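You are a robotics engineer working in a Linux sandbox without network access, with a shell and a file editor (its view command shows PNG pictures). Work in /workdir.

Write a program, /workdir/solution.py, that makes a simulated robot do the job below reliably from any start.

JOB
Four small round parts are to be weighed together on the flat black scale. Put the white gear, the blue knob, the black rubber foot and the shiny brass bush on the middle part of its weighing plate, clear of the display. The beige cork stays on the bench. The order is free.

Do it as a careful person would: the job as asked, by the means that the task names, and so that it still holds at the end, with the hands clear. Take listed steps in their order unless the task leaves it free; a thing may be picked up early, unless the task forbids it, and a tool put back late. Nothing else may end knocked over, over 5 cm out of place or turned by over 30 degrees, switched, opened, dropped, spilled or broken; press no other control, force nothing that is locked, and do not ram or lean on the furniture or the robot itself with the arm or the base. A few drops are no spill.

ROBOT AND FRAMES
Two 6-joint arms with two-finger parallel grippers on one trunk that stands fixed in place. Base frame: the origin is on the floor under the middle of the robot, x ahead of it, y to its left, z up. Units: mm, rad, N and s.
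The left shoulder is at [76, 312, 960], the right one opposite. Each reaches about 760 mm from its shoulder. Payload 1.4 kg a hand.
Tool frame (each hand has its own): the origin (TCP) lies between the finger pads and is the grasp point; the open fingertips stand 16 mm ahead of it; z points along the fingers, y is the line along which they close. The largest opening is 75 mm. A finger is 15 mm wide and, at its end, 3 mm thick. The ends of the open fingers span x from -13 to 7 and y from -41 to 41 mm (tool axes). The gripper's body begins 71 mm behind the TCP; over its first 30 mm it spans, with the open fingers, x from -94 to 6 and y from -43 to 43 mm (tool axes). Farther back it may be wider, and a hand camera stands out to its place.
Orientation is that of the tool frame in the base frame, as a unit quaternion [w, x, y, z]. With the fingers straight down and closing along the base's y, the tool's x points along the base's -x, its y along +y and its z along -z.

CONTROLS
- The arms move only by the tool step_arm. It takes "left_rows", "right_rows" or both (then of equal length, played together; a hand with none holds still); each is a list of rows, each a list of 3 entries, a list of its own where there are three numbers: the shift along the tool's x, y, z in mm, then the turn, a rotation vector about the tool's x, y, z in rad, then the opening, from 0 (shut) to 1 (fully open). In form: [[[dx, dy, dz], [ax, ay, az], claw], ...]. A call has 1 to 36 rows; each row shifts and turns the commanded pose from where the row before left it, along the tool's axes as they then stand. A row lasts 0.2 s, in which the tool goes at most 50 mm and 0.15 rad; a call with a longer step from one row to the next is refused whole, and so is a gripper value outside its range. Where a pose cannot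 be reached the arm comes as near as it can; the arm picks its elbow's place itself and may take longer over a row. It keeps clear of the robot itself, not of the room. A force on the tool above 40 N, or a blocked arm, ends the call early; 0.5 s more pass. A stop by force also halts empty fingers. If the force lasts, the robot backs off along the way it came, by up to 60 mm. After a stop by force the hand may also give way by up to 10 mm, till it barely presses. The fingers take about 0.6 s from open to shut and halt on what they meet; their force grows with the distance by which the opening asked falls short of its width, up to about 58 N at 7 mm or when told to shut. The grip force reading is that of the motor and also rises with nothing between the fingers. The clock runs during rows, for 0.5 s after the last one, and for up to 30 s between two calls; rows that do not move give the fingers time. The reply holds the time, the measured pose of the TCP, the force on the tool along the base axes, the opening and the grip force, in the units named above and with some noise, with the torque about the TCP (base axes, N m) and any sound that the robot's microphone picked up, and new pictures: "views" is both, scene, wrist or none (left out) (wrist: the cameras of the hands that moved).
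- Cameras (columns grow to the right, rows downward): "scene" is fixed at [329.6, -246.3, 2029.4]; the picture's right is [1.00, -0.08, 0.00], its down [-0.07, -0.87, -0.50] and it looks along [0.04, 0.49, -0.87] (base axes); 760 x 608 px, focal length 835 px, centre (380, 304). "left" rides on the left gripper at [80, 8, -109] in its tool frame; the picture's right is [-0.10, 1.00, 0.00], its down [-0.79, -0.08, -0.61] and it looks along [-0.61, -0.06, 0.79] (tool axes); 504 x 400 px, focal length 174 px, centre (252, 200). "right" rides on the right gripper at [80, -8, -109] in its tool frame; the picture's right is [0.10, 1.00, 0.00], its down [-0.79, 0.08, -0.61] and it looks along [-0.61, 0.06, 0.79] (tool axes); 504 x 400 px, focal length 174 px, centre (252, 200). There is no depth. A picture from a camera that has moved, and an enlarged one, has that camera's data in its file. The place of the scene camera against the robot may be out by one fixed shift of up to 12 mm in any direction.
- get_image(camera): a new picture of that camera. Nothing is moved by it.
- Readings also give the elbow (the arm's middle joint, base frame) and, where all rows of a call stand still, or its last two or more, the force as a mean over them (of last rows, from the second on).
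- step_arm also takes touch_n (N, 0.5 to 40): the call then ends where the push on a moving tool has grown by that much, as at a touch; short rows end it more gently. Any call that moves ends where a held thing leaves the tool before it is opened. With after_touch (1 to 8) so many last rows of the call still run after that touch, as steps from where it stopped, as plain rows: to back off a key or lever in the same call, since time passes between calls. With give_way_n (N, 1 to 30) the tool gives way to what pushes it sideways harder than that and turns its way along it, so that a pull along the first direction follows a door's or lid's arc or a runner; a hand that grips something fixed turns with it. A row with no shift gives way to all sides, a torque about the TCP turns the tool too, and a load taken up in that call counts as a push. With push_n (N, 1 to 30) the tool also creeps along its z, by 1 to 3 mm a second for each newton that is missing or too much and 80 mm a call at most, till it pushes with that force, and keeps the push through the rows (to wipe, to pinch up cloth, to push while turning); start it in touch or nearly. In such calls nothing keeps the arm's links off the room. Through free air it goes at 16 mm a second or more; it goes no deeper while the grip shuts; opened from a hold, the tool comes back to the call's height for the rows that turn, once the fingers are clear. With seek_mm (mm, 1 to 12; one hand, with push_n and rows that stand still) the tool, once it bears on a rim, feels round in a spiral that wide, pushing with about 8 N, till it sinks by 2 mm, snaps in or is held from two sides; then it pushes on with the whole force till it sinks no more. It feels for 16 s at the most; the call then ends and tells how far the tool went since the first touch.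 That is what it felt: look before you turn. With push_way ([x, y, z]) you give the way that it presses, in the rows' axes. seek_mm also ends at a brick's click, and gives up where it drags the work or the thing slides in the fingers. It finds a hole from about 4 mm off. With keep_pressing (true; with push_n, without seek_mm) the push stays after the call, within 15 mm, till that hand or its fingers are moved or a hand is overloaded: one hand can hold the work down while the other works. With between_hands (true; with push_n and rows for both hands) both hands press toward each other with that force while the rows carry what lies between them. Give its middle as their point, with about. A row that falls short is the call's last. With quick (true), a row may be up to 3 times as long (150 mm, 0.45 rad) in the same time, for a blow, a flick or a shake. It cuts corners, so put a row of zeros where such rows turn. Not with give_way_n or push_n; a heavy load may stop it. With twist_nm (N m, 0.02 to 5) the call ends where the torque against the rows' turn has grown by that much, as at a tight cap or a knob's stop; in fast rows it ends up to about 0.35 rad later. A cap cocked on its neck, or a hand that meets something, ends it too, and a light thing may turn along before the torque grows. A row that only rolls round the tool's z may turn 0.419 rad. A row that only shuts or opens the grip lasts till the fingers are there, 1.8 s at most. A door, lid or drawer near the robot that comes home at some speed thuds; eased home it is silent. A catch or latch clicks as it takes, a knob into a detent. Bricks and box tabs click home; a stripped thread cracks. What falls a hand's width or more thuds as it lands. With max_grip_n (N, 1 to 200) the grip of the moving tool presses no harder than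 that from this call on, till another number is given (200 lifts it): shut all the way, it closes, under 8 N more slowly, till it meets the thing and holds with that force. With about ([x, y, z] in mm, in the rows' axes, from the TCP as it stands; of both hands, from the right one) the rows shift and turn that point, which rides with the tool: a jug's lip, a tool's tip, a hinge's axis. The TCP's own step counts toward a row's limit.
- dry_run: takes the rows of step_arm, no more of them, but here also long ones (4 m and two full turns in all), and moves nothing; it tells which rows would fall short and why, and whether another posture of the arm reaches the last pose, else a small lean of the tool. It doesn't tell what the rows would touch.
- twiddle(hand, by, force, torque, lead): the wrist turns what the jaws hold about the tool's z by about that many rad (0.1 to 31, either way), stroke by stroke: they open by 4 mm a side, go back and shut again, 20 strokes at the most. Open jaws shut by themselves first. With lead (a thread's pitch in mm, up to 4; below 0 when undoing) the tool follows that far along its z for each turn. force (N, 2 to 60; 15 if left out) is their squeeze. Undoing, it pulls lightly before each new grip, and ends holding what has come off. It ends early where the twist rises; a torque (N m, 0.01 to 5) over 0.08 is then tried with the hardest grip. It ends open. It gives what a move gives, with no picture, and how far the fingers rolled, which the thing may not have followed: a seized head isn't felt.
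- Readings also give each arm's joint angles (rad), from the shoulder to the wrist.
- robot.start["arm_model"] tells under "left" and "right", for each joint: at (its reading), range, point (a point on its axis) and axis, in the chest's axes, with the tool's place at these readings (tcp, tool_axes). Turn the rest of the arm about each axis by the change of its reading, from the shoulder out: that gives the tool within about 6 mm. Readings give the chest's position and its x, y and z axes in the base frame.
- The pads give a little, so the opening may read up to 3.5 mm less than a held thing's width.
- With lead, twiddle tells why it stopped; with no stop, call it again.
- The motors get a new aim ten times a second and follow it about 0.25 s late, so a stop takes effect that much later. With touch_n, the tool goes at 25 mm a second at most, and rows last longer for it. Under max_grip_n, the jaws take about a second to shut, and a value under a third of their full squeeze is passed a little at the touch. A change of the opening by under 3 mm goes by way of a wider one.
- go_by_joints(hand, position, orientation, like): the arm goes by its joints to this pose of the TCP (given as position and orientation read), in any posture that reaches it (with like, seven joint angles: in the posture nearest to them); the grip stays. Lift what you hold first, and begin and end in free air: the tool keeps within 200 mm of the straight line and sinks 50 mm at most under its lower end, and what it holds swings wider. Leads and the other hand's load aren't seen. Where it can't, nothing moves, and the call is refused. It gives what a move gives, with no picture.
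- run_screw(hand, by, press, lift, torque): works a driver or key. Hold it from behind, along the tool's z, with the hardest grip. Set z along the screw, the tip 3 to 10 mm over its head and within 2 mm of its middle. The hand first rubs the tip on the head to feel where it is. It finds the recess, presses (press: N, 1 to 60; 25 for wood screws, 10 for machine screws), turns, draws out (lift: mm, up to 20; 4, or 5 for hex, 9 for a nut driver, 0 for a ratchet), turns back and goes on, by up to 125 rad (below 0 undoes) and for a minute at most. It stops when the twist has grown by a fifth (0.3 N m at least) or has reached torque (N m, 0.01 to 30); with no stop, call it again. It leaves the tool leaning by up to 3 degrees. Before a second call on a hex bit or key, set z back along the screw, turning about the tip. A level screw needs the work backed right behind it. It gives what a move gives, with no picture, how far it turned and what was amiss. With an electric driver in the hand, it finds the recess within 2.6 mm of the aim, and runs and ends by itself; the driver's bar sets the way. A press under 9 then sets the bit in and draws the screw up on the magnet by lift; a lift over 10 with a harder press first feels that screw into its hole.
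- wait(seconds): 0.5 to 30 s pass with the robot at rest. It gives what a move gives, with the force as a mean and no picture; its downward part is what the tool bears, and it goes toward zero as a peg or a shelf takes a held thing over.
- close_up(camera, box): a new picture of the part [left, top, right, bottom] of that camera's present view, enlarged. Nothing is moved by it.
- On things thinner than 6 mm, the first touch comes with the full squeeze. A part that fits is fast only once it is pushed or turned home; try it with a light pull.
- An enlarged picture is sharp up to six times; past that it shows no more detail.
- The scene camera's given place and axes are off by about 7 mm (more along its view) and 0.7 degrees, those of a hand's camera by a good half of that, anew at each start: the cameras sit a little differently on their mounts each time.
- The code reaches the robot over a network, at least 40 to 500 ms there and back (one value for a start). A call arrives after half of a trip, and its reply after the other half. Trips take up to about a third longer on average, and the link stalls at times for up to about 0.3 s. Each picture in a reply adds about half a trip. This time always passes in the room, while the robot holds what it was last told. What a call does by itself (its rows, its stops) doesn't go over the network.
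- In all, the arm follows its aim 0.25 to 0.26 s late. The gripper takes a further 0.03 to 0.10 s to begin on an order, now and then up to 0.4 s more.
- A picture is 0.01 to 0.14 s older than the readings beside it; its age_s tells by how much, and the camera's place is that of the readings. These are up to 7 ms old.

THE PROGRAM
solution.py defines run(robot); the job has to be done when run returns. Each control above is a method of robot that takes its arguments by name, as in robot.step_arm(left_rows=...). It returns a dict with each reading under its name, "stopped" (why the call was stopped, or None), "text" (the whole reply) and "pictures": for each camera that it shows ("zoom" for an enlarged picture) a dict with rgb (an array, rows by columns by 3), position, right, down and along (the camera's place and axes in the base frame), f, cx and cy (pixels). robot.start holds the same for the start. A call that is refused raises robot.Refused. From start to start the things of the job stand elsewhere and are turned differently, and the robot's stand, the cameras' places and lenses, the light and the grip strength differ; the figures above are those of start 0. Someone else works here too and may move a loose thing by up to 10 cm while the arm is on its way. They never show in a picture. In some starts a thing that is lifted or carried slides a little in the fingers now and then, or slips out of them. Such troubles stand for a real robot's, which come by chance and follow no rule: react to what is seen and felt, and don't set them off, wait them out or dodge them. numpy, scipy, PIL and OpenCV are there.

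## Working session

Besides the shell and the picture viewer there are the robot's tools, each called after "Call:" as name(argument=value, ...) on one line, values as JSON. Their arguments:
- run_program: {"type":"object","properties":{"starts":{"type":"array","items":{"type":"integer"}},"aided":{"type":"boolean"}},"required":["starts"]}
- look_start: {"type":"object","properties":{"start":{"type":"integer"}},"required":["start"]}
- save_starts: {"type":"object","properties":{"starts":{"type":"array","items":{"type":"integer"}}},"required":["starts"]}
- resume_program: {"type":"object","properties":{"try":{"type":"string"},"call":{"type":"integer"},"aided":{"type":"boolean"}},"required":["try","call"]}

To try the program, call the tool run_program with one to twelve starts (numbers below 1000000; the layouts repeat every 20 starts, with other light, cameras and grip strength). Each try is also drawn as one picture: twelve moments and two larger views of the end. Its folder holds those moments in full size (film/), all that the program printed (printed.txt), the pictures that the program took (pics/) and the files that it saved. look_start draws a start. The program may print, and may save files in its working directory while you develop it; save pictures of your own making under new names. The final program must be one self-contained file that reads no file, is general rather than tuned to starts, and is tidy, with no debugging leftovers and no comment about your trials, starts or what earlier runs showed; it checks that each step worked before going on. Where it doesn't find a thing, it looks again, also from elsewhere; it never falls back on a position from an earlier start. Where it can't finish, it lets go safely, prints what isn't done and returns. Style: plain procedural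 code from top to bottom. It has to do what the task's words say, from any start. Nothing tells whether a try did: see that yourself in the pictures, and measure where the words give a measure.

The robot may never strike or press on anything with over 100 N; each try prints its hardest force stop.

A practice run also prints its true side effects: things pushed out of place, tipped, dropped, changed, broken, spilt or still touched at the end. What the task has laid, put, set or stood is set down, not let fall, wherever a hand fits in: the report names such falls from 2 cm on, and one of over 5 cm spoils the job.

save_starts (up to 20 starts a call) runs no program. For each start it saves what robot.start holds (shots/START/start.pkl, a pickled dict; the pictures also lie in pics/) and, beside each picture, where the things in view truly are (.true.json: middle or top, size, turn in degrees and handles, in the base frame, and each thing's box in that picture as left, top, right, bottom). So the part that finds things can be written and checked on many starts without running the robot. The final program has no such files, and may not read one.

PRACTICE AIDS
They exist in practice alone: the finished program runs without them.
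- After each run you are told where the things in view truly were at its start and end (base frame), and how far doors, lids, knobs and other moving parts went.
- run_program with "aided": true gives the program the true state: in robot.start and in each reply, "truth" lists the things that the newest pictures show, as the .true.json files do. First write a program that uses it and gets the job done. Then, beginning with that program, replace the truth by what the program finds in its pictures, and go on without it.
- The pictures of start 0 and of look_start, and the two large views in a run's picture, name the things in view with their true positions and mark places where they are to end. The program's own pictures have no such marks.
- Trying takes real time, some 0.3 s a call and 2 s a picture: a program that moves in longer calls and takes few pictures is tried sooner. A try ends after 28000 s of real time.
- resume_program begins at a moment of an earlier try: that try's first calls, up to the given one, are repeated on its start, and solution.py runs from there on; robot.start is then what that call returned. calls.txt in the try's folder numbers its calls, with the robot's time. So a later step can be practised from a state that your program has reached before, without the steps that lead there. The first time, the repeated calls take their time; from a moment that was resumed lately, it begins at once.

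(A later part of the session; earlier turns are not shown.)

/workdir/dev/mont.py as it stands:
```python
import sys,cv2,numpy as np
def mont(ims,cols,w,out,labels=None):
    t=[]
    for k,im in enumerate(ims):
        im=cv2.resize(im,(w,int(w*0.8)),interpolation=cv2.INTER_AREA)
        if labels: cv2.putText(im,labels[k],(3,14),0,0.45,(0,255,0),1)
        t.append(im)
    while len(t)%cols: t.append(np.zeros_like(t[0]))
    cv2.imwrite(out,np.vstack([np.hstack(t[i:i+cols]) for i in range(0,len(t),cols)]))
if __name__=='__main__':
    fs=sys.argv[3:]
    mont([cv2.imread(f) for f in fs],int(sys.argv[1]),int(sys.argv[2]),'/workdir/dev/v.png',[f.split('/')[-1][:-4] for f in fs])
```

```bash
cd /workdir && grep -v survey runs/016_start91/log.txt | grep . | cut -c1-150 | head -24; grep -h -B2 "^width" runs/016*/log.txt | awk '/^look/{n=$2} /^width/{w[n]=w[n]" "$2} END{for(k in w)print k,w[k]}'; echo; grep -v survey runs/016_start97/log.txt | grep . | cut -c1-120; python3 dev/mont.py 3 480 $(ls runs/016_start91/pics/*zoom.png | sed -n '2,7p')
```

```text
[('gear', 'left', 0.49), ('knob', 'left', 0.48), ('foot', 'left', 0.3), ('bush', 'right', 0.32)]
look gear 0.93 [419.7 184.6 943.6] [ 15.7 -10.4  13.6]
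take gear 0.86 [-17.   47.5   0. ]
look gear 0.81 [418.1 183.4 940.2] [-1.5 -1.3 -3.3]
look gear 0.81 [409.9 187.6 941.3] [-8.3  4.2  1. ]
at grip [ 1.1 -0.9 -0.7]
width 0.0
[('gear', 'left', 0.67), ('knob', 'left', 0.69), ('foot', 'left', 0.33), ('bush', 'right', 0.32)]
look gear 0.94 [451.7 172.3 942.8] [ 9.8 -5.3  1.5]
take gear 0.88 [-17.   47.5   0. ]
look gear 0.86 [450.1 172.4 940.4] [-1.6  0.1 -2.4]
look gear 0.79 [440.1 177.4 941.7] [-10.    5.    1.3]
at grip [-1.  -0.7  0.1]
width 0.0
[('gear', 'left', 0.64), ('knob', 'left', 0.65), ('foot', 'left', 0.33), ('bush', 'right', 0.32)]
look gear 0.94 [457.  168.2 943.3] [10.9 -4.2  1.6]
take gear 0.86 [-17.4  47.5   0. ]
look gear 0.82 [455.4 168.  940.4] [-1.6 -0.3 -2.9]
look gear 0.8 [445.5 172.1 941.6] [-9.9  4.1  1.2]
at grip [ 1.2 -0.2  1.2]
width 0.0
[('gear', 'left', 0.64), ('knob', 'left', 0.64), ('foot', 'left', 0.33), ('bush', 'right', 0.32)]
look gear 0.93 [464.3 167.1 942.7] [12.8 -4.   1.2]
take gear 0.88 [-17.3  47.5   0. ]
foot  23.8 29.3 29.1 29.6 29.2 28.7 29.4 29.4 26.5
gear  30.5 32.7 30.6 32.5 30.9 0.0 0.0 0.0 0.0 0.0 0.0 0.2 0.0 0.0 0.2 0.1 0.2 30.7 30.5 30.7 30.3
bush  18.1 18.2 17.3 17.1 16.3 18.2 17.4 17.1 17.2
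knob  19.8 19.1 20.0 19.2 20.0 19.9 19.2 19.4 19.7

[('gear', 'left', 1.43), ('knob', 'left', 0.99), ('foot', 'left', 1.84), ('bush', 'left', 0.42)]
look gear 0.91 [488.1 396.4 930.7] [ 3.1 -0.6  0.7]
take gear 1.68 [12.9 45.   0. ]
look gear 0.91 [487.3 392.5 928.7] [-0.8 -3.9 -2. ]
look gear 0.89 [487.9 390.4 927.8] [ 0.6 -2.  -0.9]
at grip [-0.1  0.9  0.8]
width 30.7
put gear 1.55 [ 15.  -22.3  15. ] [-14.   47.5   0. ]
scale now [ 0.3  0.1  0.  -0. ]
touch [ 2.5 -0.5  3.5]
[('knob', 'left', 1.09), ('foot', 'left', 2.46), ('bush', 'left', 0.97)]
look foot 0.98 [608.5 317.4 926.3] [11.1  4.5 -1.5]
take foot 2.46 [ 2.1 47.5  0. ]
look foot 0.97 [605.8 313.8 925.9] [-2.8 -3.6 -0.4]
look foot 0.96 [605.2 310.7 925.8] [-0.6 -3.  -0.1]
at grip [ 1.3  0.3 -0.5]
width 29.4
put foot 2.12 [29.7 31.1 14.6] [-9. 50.  0.]
scale now [-0.2 -0.4  0.   0. ]
touch [ 2.9 -0.4 -5.6]
[('knob', 'left', 20.61), ('bush', 'left', 0.96)]
look bush 0.98 [470.6  20.  930.2] [ 0.9 -0.3  4.4]
take bush 0.96 [-34.2  45.    0. ]
look bush 0.96 [469.4  19.2 929. ] [-1.2 -0.7 -1.2]
look bush 0.96 [468.   18.2 928.4] [-1.4 -1.1 -0.6]
at grip [0.1 1.  0.9]
width 17.1
put bush 0.84 [-31.2 -41.8  17. ] [-1.8 47.5  0. ]
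scale now [ 0.4 -0.1  0.  -0. ]
touch [ 6.2 -1.6  2.8]
[('knob', 'left', 1.62)]
look knob 0.96 [713.4 322.9 926.1] [ 6.4  9.7 -2.4]
take knob 20.61 False
[('knob', 'left', 20.61)]
draw knob -1 0.0 15.0 48.45125107560091
look knob 0.99 [707.7 322.8 920.2] [-5.7 -0.1 -5.9]
look knob 0.99 [706.9 320.6 921.5] [-0.8 -2.2  1.3]
look knob 0.98 [706.7 318.9 921.9] [-0.2 -1.7  0.4]
[('knob', 'left', 20.61)]
draw knob -1 0.0 15.0 53.48581957957708
look knob 0.99 [713.9 323.4 920.4] [ 1.3 -0.4  0.2]
look knob 0.99 [713.  321.1 921.5] [-1.  -2.3  1.1]
look knob 0.98 [712.3 319.2 921.5] [-0.6 -1.9 -0. ]
[('knob', 'left', 20.61)]
draw knob -1 0.0 15.0 61.442246097073394
look knob 0.99 [721.9 323.1 920.8] [-0.1  0.7  0.4]
look knob 0.99 [721.1 321.2 921.6] [-0.8 -1.9  0.8]
look knob 0.97 [720.5 319.  922.2] [-0.6 -2.2  0.6]
[('knob', 'left', 20.61)]
draw knob -1 0.0 15.0 70.40063597788878
look knob 0.99 [730.8 322.1 920.6] [-0.1 -0.  -0.2]
look knob 0.99 [729.9 320.2 921.8] [-0.9 -1.9  1.2]
look knob 0.98 [729.5 318.6 921.9] [-0.4 -1.6  0. ]
[('knob', 'left', 0.78)]
look knob 0.95 [662.8 315.3 924.4] [6.  0.2 3.8]
take knob 0.81 [ 1.6 45.   0. ]
look knob 0.93 [660.9 312.3 924.1] [-1.9 -2.9 -0.2]
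look knob 0.92 [659.8 309.8 924.5] [-1.1 -2.6  0.4]
at grip [ 0.3  1.  -1.2]
width 19.4
put knob 0.65 [-22.   34.1  20.4] [-9.5 45.   0. ]
scale now [-0.3 -0.3  0.   0. ]
touch [ 5.  -0.6 -3.5]
```

View /workdir/dev/v.png

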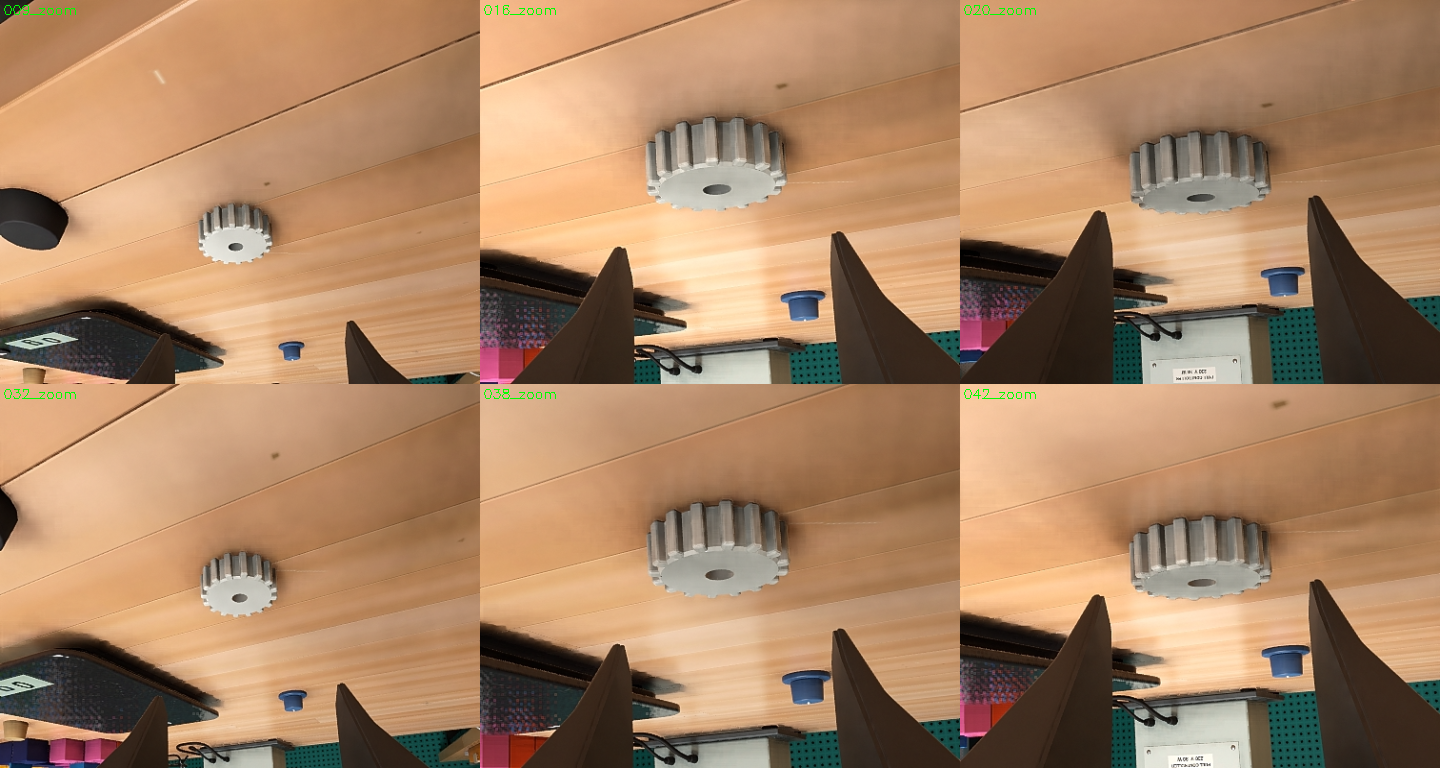

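```bash
cd /workdir && ls dev runs | head -80 && cat dev/mk.sh dev/p0_head.py dev/dbg.py dev/p1_motion.py
```

```text
dev:
collect.py
data.py
dbg.py
ed.py
exp_head.py
kin.py
lay.py
m0.png
m1.png
m2.png
m3.png
m4.png
mk.sh
mont.py
p0_head.py
p1_motion.py
p2_fit.py
p3_scene.py
p4_hand.py
p5_plan.py
p6_do.py
simband.py
size.py
size2.py
t1.py
t2.py
t3.py
t4.py
t5.py
tips.py
tplan.py
tscene.py
v.png
vkeep.py
w.png
wood.py
x_cam.py
x_drag.py
x_osc.py
x_osc2.py

runs:
002_start15
003_start15
004_start15
008_start14
008_start16
009_start16
009_start17
009_start21
009_start28
009_start33
009_start43
010_start14
010_start19
010_start2
011_start19
011_start2
012_start19
012_start9
013_start1
013_start14
013_start16
013_start6
014_start16
015_start15
015_start35
015_start7
016_start80
016_start82
016_start83
016_start85
016_start88
016_start91
016_start93
016_start94
016_start97
016_start98
cd /workdir; cat dev/p0_head.py dev/dbg.py dev/p1_motion.py dev/p2_fit.py dev/p3_scene.py dev/p4_hand.py dev/p5_plan.py dev/p6_do.py > solution.py
"""Put the gear, the knob, the rubber foot and the brass bush on the middle of the scale.

The scene camera finds the things, a hand camera aims each grip, and touch ends each
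setting down. A pose is [x, y, z, heading, lean, roll]: the fingers lean from straight
down toward the heading, and with no roll they close level. Units are mm and rad.
"""
import itertools

import cv2
import numpy as np
from scipy import ndimage, optimize
from scipy.spatial.transform import Rotation

BENCH = 920.0
UP = np.array([0.0, 0.0, 1.0])
DARK = [(-1.5, 0, 0), (0, -1.5, 0)]

# solids: the thing as stacked cones of (radius, height) rings; grip: the opening that
# holds it; tips: the height of the fingertips over its underside in that grip.
THINGS = {
    "gear": dict(radius=19, height=12, grip=32, tips=2.0, tints=[(-3, 0, 3), (0, 0, 1)],
                 solids=[[(18.3, 0.5), (18.3, 10.5)]]),
    "knob": dict(radius=16, height=18, grip=19, tips=7.0, tints=[(-1.5, 0, 1.5), (0, -3, 3)],
                 solids=[[(16, 0), (16, 3), (14.5, 4.2)], [(10.8, 4), (10.1, 17), (9.1, 18)]]),
    "foot": dict(radius=15.5, height=14, grip=27, tips=2.0, tints=DARK,
                 solids=[[(15.5, 0), (15.5, 1), (12, 13)]]),
    "bush": dict(radius=9, height=18, grip=17, tips=4.0, tints=[(0, 0, -3.5), (1.5, 0, -3)],
                 solids=[[(8.1, 0), (9, 1), (9, 17), (8.1, 18)]]),
    "cork": dict(radius=14, height=22, solids=[[(14, 0), (12, 22)]]),
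}
PARTS = ("gear", "knob", "foot", "bush")

# The scale's own x runs from its display end to its far end.
SCALE_HALF = np.array([110.0, 85.0])
SCALE_CORNER = 20.0
SCALE_HEIGHT = 18.0
DISPLAY_X = -86.0
MIDDLE_X = 18.0
MIDDLE_HALF = 70.0

FULL_OPENING = 75.0
GRIP_N = 28.0
TAKING_SPARE = 22.0
LEAVING_SPARE = 15.0
FINGERTIPS = np.array([3.0, 0.0, 16.0])
TRAVEL_Z = BENCH + 95.0
UPPER_ARM, FOREARM, WRIST_LINK, HAND_LENGTH, HAND_OFFSET = 264.0, 252.2, 74.0, 166.3, 44.0
SHOULDER_OFFSET = 20.0
LEAST_SLACK = 3.0
LEANS = np.radians(np.arange(15.0, 56.0, 2.5))
PRESS = 13.0
CARRY_GAP = 23.0
EASY_REACH = 590.0


# ---- debugging
import pickle
np.set_printoptions(precision=1,suppress=True,linewidth=220)
LOGF=open('log.txt','w')
def note(*a):
    print(*a,file=LOGF,flush=True)
NAMES={'nylon gear':'gear','brass bush':'bush','control knob':'knob','rubber foot':'foot','cork stopper':'cork','bench scale pan':'pan'}
def truth(r):
    t=r.get('truth') or []; t=t['things'] if isinstance(t,dict) else t
    return {NAMES[x['name']]:np.array(x.get('centre',x.get('top')),float) for x in t if x['name'] in NAMES}

TRF=open('trace.txt','w')
def trace(arm,n,r):
    print(r['time_s'],arm['name'],n,'cmd',arm['pose'][:3],np.degrees(arm['pose'][3:]),'miss',arm['position']-arm['pose'][:3],'w',arm['width'],'F',r[arm['name']+'_force'],'slack %.0f'%reach_left(arm,arm['pose'])[0],r['text'] if r['stopped'] else '',file=TRF,flush=True)
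KEEP=open('keep.pkl','wb')
def keep(*a):
    pickle.dump([dict(a[0]),*a[1:]],KEEP); KEEP.flush()

# ---------------------------------------------------------------- moving an arm

def tool_axes(poses):
    """The tool's axes, as columns, at one pose or many."""
    angles = poses[..., 3:] * [1, -1, 1] + [0, np.pi, 0]
    return Rotation.from_euler("ZYZ", angles.reshape(-1, 3)).as_matrix().reshape(*angles.shape, 3)


def shifted(poses, shift):
    moved = np.array(poses, float)
    moved[..., :3] += shift
    return moved


def take_readings(arm, reply):
    w, x, y, z = reply[arm["name"] + "_orientation"]
    arm["position"] = np.array(reply[arm["name"] + "_position"], float)
    arm["axes"] = Rotation.from_quat([x, y, z, w]).as_matrix()
    arm["width"] = reply[arm["name"] + "_width"]


def lean_toward(arm, heading):
    return np.arctan2(arm["axes"][:, 2] @ level(heading), -arm["axes"][2, 2])


def start_from_readings(arm):
    """Take the measured pose as the commanded one, as at the start and after a stop."""
    x, y, z = arm["axes"].T
    if z[2] < -0.94:
        heading, roll = np.arctan2(-y[0], y[1]), 0.0
    else:
        heading, roll = np.arctan2(z[1], z[0]), np.arctan2(y[2], -x[2])
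    arm["pose"] = np.array([*arm["position"], heading, lean_toward(arm, heading), roll])
    arm["command"] = (arm["position"], arm["axes"])


def new_arm(robot, name):
    first_joint = robot.start["arm_model"][name]["point"][0]
    base = np.array(robot.start["chest position"]) + [first_joint[0], first_joint[1], 0]
    arm = dict(name=name, base=base, opening=FULL_OPENING, mount=None, offset=10 * UP, plate_offset=None)
    take_readings(arm, robot.start)
    start_from_readings(arm)
    return arm


def polar(arm, points):
    """Distance and bearing of points from the arm's upright axis."""
    x, y = points[..., 0] - arm["base"][0], points[..., 1] - arm["base"][1]
    return np.hypot(x, y), np.arctan2(y, x)


def level(bearing):
    return np.stack([np.cos(bearing), np.sin(bearing), np.zeros_like(bearing)], -1)


def pose_at(arm, distance, bearing, z, lean):
    x, y, _ = arm["base"] + distance * level(bearing)
    return np.array([x, y, z, bearing, lean, 0.0])


def reach_left(arm, poses):
    """How much farther the arm could stretch at each pose, and if its wrist is within range."""
    x, y, z = np.moveaxis(tool_axes(poses), -1, 0)
    wrist = poses[..., :3] - HAND_OFFSET * x - HAND_LENGTH * z
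    distance, bearing = polar(arm, wrist)
    pitch = np.arctan2((z * level(bearing)).sum(-1), -z[..., 2])
    out = distance - SHOULDER_OFFSET - WRIST_LINK * np.sin(pitch)
    up = wrist[..., 2] - arm["base"][2] + WRIST_LINK * np.cos(pitch)
    span = np.hypot(out, up)
    cosine = (span ** 2 + FOREARM ** 2 - UPPER_ARM ** 2) / (2 * span * FOREARM)
    forearm_pitch = np.arctan2(out, -up) - np.arccos(np.clip(cosine, -1, 1))
    front = np.cos(pitch)[..., None] * level(bearing) + np.sin(pitch)[..., None] * UP
    roll = np.arctan2((y * front).sum(-1), -(x * front).sum(-1))
    in_range = (forearm_pitch - pitch < 1.72) & (np.abs(roll) < 1.95) & (out > 90)
    return UPPER_ARM + FOREARM - span, in_range


def drawn_in(arm, poses, slack):
    """The poses, brought toward the arm's base where they leave it less than this slack."""
    outward = level(polar(arm, poses)[1])
    for _ in range(3):
        poses = shifted(poses, np.minimum(reach_left(arm, poses)[0] - slack, 0)[..., None] * outward)
    return poses


def above(arm, pose, height):
    """A pose so far over this one, in which an outstretched arm is stretched no farther."""
    return drawn_in(arm, shifted(pose, height * UP), np.clip(reach_left(arm, pose)[0], LEAST_SLACK + 1, 40))


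def path_to(arm, goal):
    """Closely spaced poses that swing round the arm's base to the goal."""
    start = arm["pose"]
    (r0, b0), (r1, b1) = polar(arm, start), polar(arm, goal)
    share = np.linspace(0, 1, 300)
    poses = start + share[:, None] * (goal - start)
    poses[:, :2] = (arm["base"] + (r0 + share * (r1 - r0))[:, None] * level(b0 + share * (b1 - b0)))[:, :2]
    return poses


def paced(arm, path, step):
    """One pose of the path for each row, setting off and stopping gently so that nothing sways."""
    path = drawn_in(arm, path, LEAST_SLACK)
    elbow = 2 * np.arccos(np.clip(1 - reach_left(arm, path)[0] / (UPPER_ARM + FOREARM), 0, 1))
    paces = np.column_stack([path[:, :3] / step, path[:, 3:] / 0.08, elbow / 0.08])
    rows = np.cumsum(np.linalg.norm(np.diff(paces, axis=0), axis=1) + 1e-9)
    count = int(rows[-1]) + 4
    eased = rows[-1] * (1 - np.cos(np.pi * np.arange(1, count + 1) / count)) / 2
    return path[1:][np.minimum(np.searchsorted(rows, eased), len(rows) - 1)]


def follow(robot, arm, poses):
    """Play the poses as rows and rest a moment. False if the robot ended the move early."""
    position, axes = arm["command"]
    claw = float(np.clip(arm["opening"] / FULL_OPENING, 0, 1))
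    rows = []
    for pose in [*poses, poses[-1]]:
        shift = pose[:3] - position
        turn = Rotation.from_matrix(axes.T @ tool_axes(pose)).as_rotvec()
        count = int(max(np.linalg.norm(shift) / 48, np.linalg.norm(turn) / 0.14)) + 1
        for _ in range(count):
            rows.append([(axes.T @ shift / count).tolist(), (turn / count).tolist(), claw])
            axes = axes @ Rotation.from_rotvec(turn / count).as_matrix()
        position = pose[:3]
    arm["pose"], arm["command"] = np.array(poses[-1]), (position, axes)
    for first in range(0, len(rows), 36):
        reply = robot.step_arm(**{arm["name"] + "_rows": rows[first:first + 36]}, max_grip_n=GRIP_N)
        take_readings(arm, reply)
        trace(arm, len(rows), reply)
        if reply["stopped"] or "out of reach" in reply["text"]:
            print(f"The {arm['name']} arm stopped early: {reply['stopped'] or 'out of reach'}")
            start_from_readings(arm)
            return False
    return True


def move(robot, arm, goal, step=30.0):
    return follow(robot, arm, paced(arm, path_to(arm, goal), step))


def settle(robot, arm, goal, within):
    """Nudge the command till the soft joints have truly brought the tool to the goal."""
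    for _ in range(14):
        miss = goal - [*arm["position"], goal[3], lean_toward(arm, goal[3]), goal[5]]
        if np.all(np.abs(miss[:3]) < within):
            return True
        lead = (arm["pose"] + 0.7 * miss - goal) * [1, 1, 1, 0, 1, 0]
        lead = np.clip(lead, [-50, -50, -PRESS - 3, 0, -0.1, 0], [50, 50, 90, 0, 0.1, 0])
        if not move(robot, arm, goal + lead, 8.0):
            return False
    return np.all(np.abs(goal[:3] - arm["position"]) < 2.5 * np.asarray(within))


def touch_down(robot, arm, goal):
    """Sink over the goal in small steps till the tool no longer follows its command."""
    heights = [arm["position"][2]]
    while heights[-1] > goal[2] - 30:
        miss = np.clip(goal[:2] - arm["position"][:2], -2, 2)
        if not move(robot, arm, shifted(arm["pose"], [*(0.5 * miss), -3.5])):
            return False
        heights.append(arm["position"][2])
        if len(heights) > 2 and heights[-3] - heights[-1] < 2 and heights[-1] - arm["pose"][2] > PRESS:
            return True
    return False


def set_opening(robot, arm, opening):
    arm["opening"] = opening
    return follow(robot, arm, [arm["pose"]] * 2)


def rise(robot, arm):
    """Go up to the height at which the hand clears everything on the bench."""
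    missing = TRAVEL_Z - arm["pose"][2]
    goal = shifted(arm["pose"], missing * UP)
    goal[4] = max(goal[4], LEANS[0])
    return missing < 5 or move(robot, arm, goal, 14.0)


def travel(robot, arm, goal):
    """Bring the empty hand over the goal, at a safe height."""
    return rise(robot, arm) and move(robot, arm, above(arm, goal, max(TRAVEL_Z - goal[2], 0)))


def park(robot, arm, bearing=0.0):
    """Fold the arm back, out of the scene camera's view of the bench."""
    goal = pose_at(arm, 185.0, bearing, TRAVEL_Z + 15, LEANS[0])
    return np.allclose(goal, arm["pose"]) or travel(robot, arm, goal)
```

```bash
cd /workdir && cat dev/p2_fit.py dev/p3_scene.py dev/p4_hand.py
```

```text
# ---------------------------------------------------------------- fitting outlines in a picture

def camera_axes(picture):
    return np.array([picture["right"], picture["down"], picture["along"]], float)


def project(picture, points):
    """Pixel coordinates of points in the base frame."""
    seen = (points - np.asarray(picture["position"])) @ camera_axes(picture).T
    middle = np.array([picture["cx"], picture["cy"]]) - 0.5
    return middle + picture["f"] * seen[..., :2] / np.maximum(seen[..., 2:], 1.0)


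def sight_line(picture, pixel):
    """The direction in which a pixel looks, scaled to a depth of one."""
    middle = np.array([picture["cx"], picture["cy"]]) - 0.5
    return np.append((pixel - middle) / picture["f"], 1.0) @ camera_axes(picture)


def sample(image, pixels):
    """Interpolated values of a grey or colour image at [column, row] places."""
    rows = np.clip(pixels, -1, 4000).astype(np.float32).reshape(-1, *pixels.shape[-2:])
    values = cv2.remap(np.ascontiguousarray(image), rows, None, cv2.INTER_LINEAR,
                       borderMode=cv2.BORDER_REPLICATE)
    return values.reshape(pixels.shape[:-1] + image.shape[2:]).astype(np.float32)


def ring(radius, height=0.0, count=32):
    return radius * level(np.arange(count) * 2 * np.pi / count) + height * UP


def solids_of(name):
    return [np.vstack([ring(*circle) for circle in solid]) for solid in THINGS[name]["solids"]]


def silhouette(picture, solids, place, count=48):
    """Points and outward normals along the outline of convex solids that stand at a place."""
    hulls = [cv2.convexHull(project(picture, solid + place).astype(np.float32))[:, 0] for solid in solids]
    points, normals = [], []
    for hull in hulls:
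        sides = np.roll(hull, -1, 0) - hull
        lengths = np.linalg.norm(sides, axis=1) + 1e-6
        ends = np.cumsum(lengths)
        along = (np.arange(count) + 0.5) / count * ends[-1]
        k = np.searchsorted(ends, along)
        ways = sides[k] / lengths[k, None]
        for point, way in zip(hull[k] + ways * (along - ends[k] + lengths[k])[:, None], ways):
            if all(cv2.pointPolygonTest(other, tuple(map(float, point)), True) < -1
                   for other in hulls if other is not hull):
                points.append(point)
                normals.append([way[1], -way[0]])
    return np.array(points), np.array(normals)


def fit_outline(picture, tints, outline, guess, across, along):
    """Where the outline best follows edges at which one of the tints is stronger inside.

    outline(place) gives points and normals. The search goes so far across and along the line
    of sight from the guess. Gives the place and the share of the outline that is borne out.
    """
    rgb = picture["rgb"].astype(np.float32)
    image = rgb @ np.float32(tints).T / np.float32(max(np.percentile(rgb[..., 0], 80), 60))
    camera = np.asarray(picture["position"])
    depth = (guess - camera) @ picture["along"]
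    pixel = project(picture, guess)
    per_mm = picture["f"] / depth

    def place_of(at):
        return camera + (depth + at[2]) * sight_line(picture, pixel + per_mm * np.asarray(at[:2]))

    def support(smooth, points, normals, gap, full):
        step = sample(smooth, points - gap * normals) - sample(smooth, points + gap * normals)
        return np.tanh(step.max(-1) / full).mean(-1)

    blurred = cv2.GaussianBlur(image, (0, 0), 0.7 * per_mm)
    steps = np.arange(-across, across + 0.1, 1.5)
    shifts = np.stack(np.meshgrid(steps, steps), -1).reshape(-1, 2)
    found = []
    for farther in np.linspace(-along, along, 2 * int(along / 12) + 3):
        points, normals = outline(place_of([0, 0, farther]))
        scores = support(blurred, points + per_mm * shifts[:, None], normals, 1.2 * per_mm, 0.5)
        found.append((scores.max(), *shifts[scores.argmax()], farther))
    at = np.array(max(found)[1:])
    sharp = cv2.GaussianBlur(image, (0, 0), 0.8)
    for smooth, gap in ((blurred, per_mm), (sharp, 1.5)):
        simplex = at + np.vstack([np.zeros(3), np.diag([0.6, 0.6, 4.0])])
        at = optimize.minimize(lambda x: -support(smooth, *outline(place_of(x)), gap, 1.0), at,
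                               method="Nelder-Mead",
                               options=dict(initial_simplex=simplex, xatol=0.05, fatol=1e-3, maxfev=150)).x
    return place_of(at), support(sharp, *outline(place_of(at)), max(per_mm, 2.5), 0.35)


# ---------------------------------------------------------------- finding things from afar

def grid(half, step):
    """Level offsets that cover a square."""
    steps = np.arange(-half, half + step / 2, step)
    x, y = np.meshgrid(steps, steps, indexing="ij")
    return np.stack([x, y, np.zeros_like(x)], -1)


def view_from_above(picture, places):
    """The picture's colours at a grid of places, and which of these it shows."""
    pixels = project(picture, places)
    shown = np.all((pixels > 0) & (pixels < np.array(picture["rgb"].shape[1::-1]) - 1), -1)
    return sample(picture["rgb"], pixels).astype(np.uint8), shown


def woodness(colours):
    """One for the warm colour of the bench, a half for white glare, else zero."""
    red, green, blue = np.moveaxis(colours.astype(np.float32), -1, 0)
    warm = np.clip((red - blue - 15) / 35, 0, 1) * (green > 0.45 * red) * (green > blue)
    return np.maximum(warm, 0.5 * (green > 225)).astype(np.float32)


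def scale_axes(scale):
    """Rows: the scale's x, y and z in the base frame. A scale is [x, y, z of its plate, turn]."""
    return np.array([level(scale[3]), level(scale[3] + np.pi / 2), UP])


def on_plate(scale, points):
    """Points in the scale's own axes, from the middle of its plate."""
    return (points - scale[:3]) @ scale_axes(scale).T


def from_plate(scale, spots):
    return scale[:3] + spots @ scale_axes(scale)


def beyond_scale(scale, points):
    """Level distance of points from the scale's rim; below zero within it."""
    over = np.abs(on_plate(scale, points)[..., :2]) - (SCALE_HALF - SCALE_CORNER)
    return np.linalg.norm(np.maximum(over, 0), axis=-1) + np.minimum(over.max(-1), 0) - SCALE_CORNER


def margin(name, scale, places):
    """How far within the middle part of the plate the whole of a part lies."""
    off_middle = np.abs(on_plate(scale, places)[..., :2] - [MIDDLE_X, 0]).max(-1)
    return MIDDLE_HALF - THINGS[name]["radius"] - off_middle


def display_contrast(picture, scale):
    """How plainly the frame of the display shows where this pose of the scale puts it."""
    frame = np.array([[DISPLAY_X + x, y, 0] for x in (-12, 12) for y in (-30, 30)])
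    points, normals = silhouette(picture, [frame @ scale_axes(scale)], scale[:3])
    across = np.stack([sample(picture["rgb"], points + k * normals) for k in range(-3, 4)])
    return np.tanh(np.ptp(across, axis=0).max(-1) / 30).mean()


def find_scale(picture, last=None):
    """The scale's pose, or None. With its last pose given, a part of it may be hidden."""
    centre, half = ([450, 0, 0], 900) if last is None else ([*last[:2], 0], 300)
    places = grid(half, 5.0) + centre + (BENCH + SCALE_HEIGHT / 2) * UP
    colours, shown = view_from_above(picture, places)
    wood = np.where(shown, woodness(colours), np.float32(0.3))
    allowed = shown if last is None else np.linalg.norm(places[..., :2] - last[:2], axis=-1) < 140
    found = []
    for turn in np.arange(0, np.pi, np.pi / 36):
        rim = beyond_scale(np.array([0, 0, 0, turn]), grid(160, 5.0))
        around, within = (rim > 5) & (rim < 22), (rim < 0) & (rim > -35)
        scores = cv2.filter2D(wood, -1, around / around.sum() - within / within.sum()) * allowed
        found.append((scores.max(), *places.reshape(-1, 3)[scores.argmax(), :2], turn))

    corner = ring(SCALE_CORNER, count=32) @ Rotation.from_euler("z", 0.1).as_matrix()
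    plate = corner + np.sign(corner) * [*(SCALE_HALF - SCALE_CORNER), 0]
    body = np.vstack([plate, plate - (SCALE_HEIGHT - 4) * UP])
    image = woodness(picture["rgb"]) + picture["rgb"][..., 0].clip(0, 160) / np.float32(400)

    def support(at, gap):
        scale = np.array([at[0], at[1], BENCH + SCALE_HEIGHT, at[2]])
        points, normals = silhouette(picture, [at[3] * body @ scale_axes(scale)], scale[:3], 120)
        step = sample(image, points + gap * normals) - sample(image, points - gap * normals)
        return np.tanh(step / 0.6).mean() - 20 * (at[3] - 1) ** 2

    at = np.array([*max(found)[1:], 1.0])
    for gap in (4.0, 1.5):
        simplex = at + np.vstack([np.zeros(4), np.diag([3, 3, 0.03, 0.015])])
        at = optimize.minimize(lambda x: -support(x, gap), at, method="Nelder-Mead",
                               options=dict(initial_simplex=simplex, maxfev=120)).x
    if support(at, 4.0) < (0.55 if last is None else 0.35):
        return None
    ends = [np.array([at[0], at[1], BENCH + SCALE_HEIGHT, at[2] - flip]) for flip in (0, np.pi)]
    if last is not None:
        return max(ends, key=lambda scale: np.cos(scale[3] - last[3]))
    return max(ends, key=lambda scale: display_contrast(picture, scale))


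def spots_on_bench(picture, scale):
    """Places where something small stands out from the wood around it."""
    places = grid(900, 2.0)[190:690] + [450, 0, BENCH + 10]
    colours, shown = view_from_above(picture, places)
    usual = cv2.medianBlur(colours, 35)
    odd = np.tanh(cv2.absdiff(colours, usual).max(-1) / np.float32(35))
    odd = cv2.GaussianBlur(odd, (0, 0), 3.0) - cv2.GaussianBlur(odd, (0, 0), 12.0)
    odd *= shown & (cv2.blur(woodness(colours), (41, 41)) > 0.25)
    if scale is not None:
        odd *= beyond_scale(scale, places) > 0
    peaks = (odd == ndimage.maximum_filter(odd, 9)) & (odd > 0.12)
    return places[peaks][np.argsort(-odd[peaks])[:40]] - 10 * UP


def likeness(picture, name, spot, faint):
    """How well the thing fits near a spot (0 to 1), and where its underside's middle then is.

    Edges count from a contrast of faint on.
    """
    places = spot + grid(THINGS[name]["radius"] + 3, 1.0).reshape(-1, 3)
    shifts = (project(picture, places) - project(picture, spot))[:, None]
    per_mm = picture["f"] / ((spot - np.asarray(picture["position"])) @ picture["along"])

    def top(radius):
        pixels = project(picture, spot + ring(radius, THINGS[name]["height"] - 0.5, 12))
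        return sample(picture["rgb"], pixels + shifts)

    def ramp(value, low, high):
        return np.clip((value - low) / (high - low), 0, 1).mean(-1)

    points, normals = silhouette(picture, solids_of(name), spot, 24)
    inner, middle, outer = (sample(picture["rgb"], points + shifts + k * 1.6 * per_mm * normals)
                            for k in (-1, 0, 1))
    step = (np.abs(inner - middle) + np.abs(middle - outer)).max(-1)
    edge = np.sort(np.tanh(step / faint), -1)[:, :len(points) * 2 // 3].mean(-1)
    edge *= 0.85 + 0.15 * np.tanh(step / 150).mean(-1)
    if name == "bush":
        rim = top(7.0)
        look = ramp(rim[..., 1] - top(3.0)[..., 1], 0, 18) * ramp(rim[..., 0] - rim[..., 2], -40, -15)
    elif name == "gear":
        face = np.concatenate([top(7.0), top(10.0), top(13.0)], 1)
        white = face.min(-1) / (face.max(-1) + 10)
        look = (ramp(top(7.0)[..., 1] - top(1.2)[..., 1], 0, 20) * ramp(white, 0.6, 0.75)
                * ramp(face[..., 1] / (face[..., 1].max(-1, keepdims=True) + 20), 0.65, 0.8))
    else:
        red, green, blue = np.moveaxis(np.concatenate([top(3.0), top(7.5)], 1), -1, 0)
        if name == "knob":
            look = ramp((blue - red) / (blue + red + 20), 0.03, 0.12)
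        elif name == "foot":
            look = ramp(red, 140, 100) * ramp(np.ptp([red, green, blue], axis=0), 40, 25)
        else:
            even = ramp(green / (green.max(-1, keepdims=True) + 1), 0.8, 0.92)
            look = ramp(green - blue, 10, 25) * even
    scores = edge * look
    return scores.max(), places[scores.argmax()]


def find_on_bench(picture, scale, names):
    """The places of those of the named things that the picture shows on the bench."""
    fits = []
    for spot in spots_on_bench(picture, scale):
        for name in names:
            score, place = likeness(picture, name, spot, 25.0)
            points, normals = silhouette(picture, solids_of(name), place, 24)
            wood = woodness(sample(picture["rgb"], points + 4 * normals))
            if scale is None or beyond_scale(scale, place) > 0:
                fits.append((score * min(1.0, (wood > 0.15).mean() / 0.75), name, place))
    found = {}
    for score, name, place in sorted(fits, key=lambda fit: -fit[0]):
        if score > 0.62 and name not in found and all(np.linalg.norm(place - p) > 20 for p in found.values()):
            found[name] = place
    return found


# ---------------------------------------------------------------- looking with a hand's camera

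def close_up(robot, camera, whole, point, width):
    """An enlarged picture of so many mm round a point, given a whole picture of that camera."""
    size = np.array(whole["rgb"].shape[1::-1])
    depth = max((point - np.asarray(whole["position"])) @ whole["along"], 1.0)
    half = size / 2 * min(width * whole["f"] / depth / size[1], 1.0)
    middle = np.clip(project(whole, point), half, size - half)
    box = np.round([*(middle - half), *(middle + half)]).astype(int).tolist()
    return robot.close_up(camera=camera, box=box)["pictures"]["zoom"]


def hand_close_up(robot, arm, point, width):
    first = dict(name=arm["name"])
    take_readings(first, robot.start)
    as_at_first = first["position"] + first["axes"] @ ((point - arm["position"]) @ arm["axes"])
    return close_up(robot, arm["name"], robot.start["pictures"][arm["name"]], as_at_first, width)


def measure_mount(robot, arm):
    """How far the camera is off its given place (tool axes), from the open fingertips, or None."""
    between = arm["position"] + arm["axes"] @ FINGERTIPS
    picture = hand_close_up(robot, arm, between, 95.0)
    tip = np.array([[0, 0.4, 0], [0, 2.8, 0], [-10, 0, 0], [-18, 0, -16], [2, 5.3, -16]])
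    tips = [(tip + [0, arm["width"] / 2, 0]) * [1, side, 1] @ arm["axes"].T for side in (-1, 1)]

    def outline(place):
        points, normals = silhouette(picture, tips, place, 80)
        ends = project(picture, np.array([tips[0][0], tips[1][0]]) + place)
        near = np.linalg.norm(points[:, None] - ends, axis=-1).min(1) < 0.065 * picture["f"]
        return points[near], normals[near]

    seen, support = fit_outline(picture, DARK, outline, between, 15, 12)
    return (between - seen) @ arm["axes"] if support > 0.85 else None


def calibrate(robot, arm, scene):
    """Hold the fingers against plain wood and find out how the hand's camera sits."""
    def plainness(bearing):
        backdrop = pose_at(arm, 490.0, bearing, BENCH, 0.0)[:3] + grid(90, 10.0)
        return woodness(view_from_above(scene, backdrop)[0]).mean() - 0.1 * abs(bearing)

    for bearing in sorted(np.linspace(-0.7, 0.7, 9), key=plainness, reverse=True)[:4]:
        if arm["mount"] is None:
            arm["opening"] = FULL_OPENING
            if travel(robot, arm, pose_at(arm, 330.0, bearing, TRAVEL_Z + 15, 0.45)):
                arm["mount"] = measure_mount(robot, arm)
    return arm["mount"] is not None


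def look_at(robot, arm, name, guess, across, along):
    """Where a part stands in terms of the arm's readings, or None if it isn't near the guess."""
    mount = arm["axes"] @ arm["mount"]
    picture = hand_close_up(robot, arm, guess - mount + 8 * UP, 2 * across + 70.0)
    solids = solids_of(name)
    place, support = fit_outline(picture, THINGS[name]["tints"], lambda at: silhouette(picture, solids, at),
                                 guess - mount, across, along)
    note("look", name, round(support, 2), place + mount, place + mount - guess)
    keep(picture, "look", name, guess - mount, across, along, place, support)
    return place + mount if support > 0.6 else None
```

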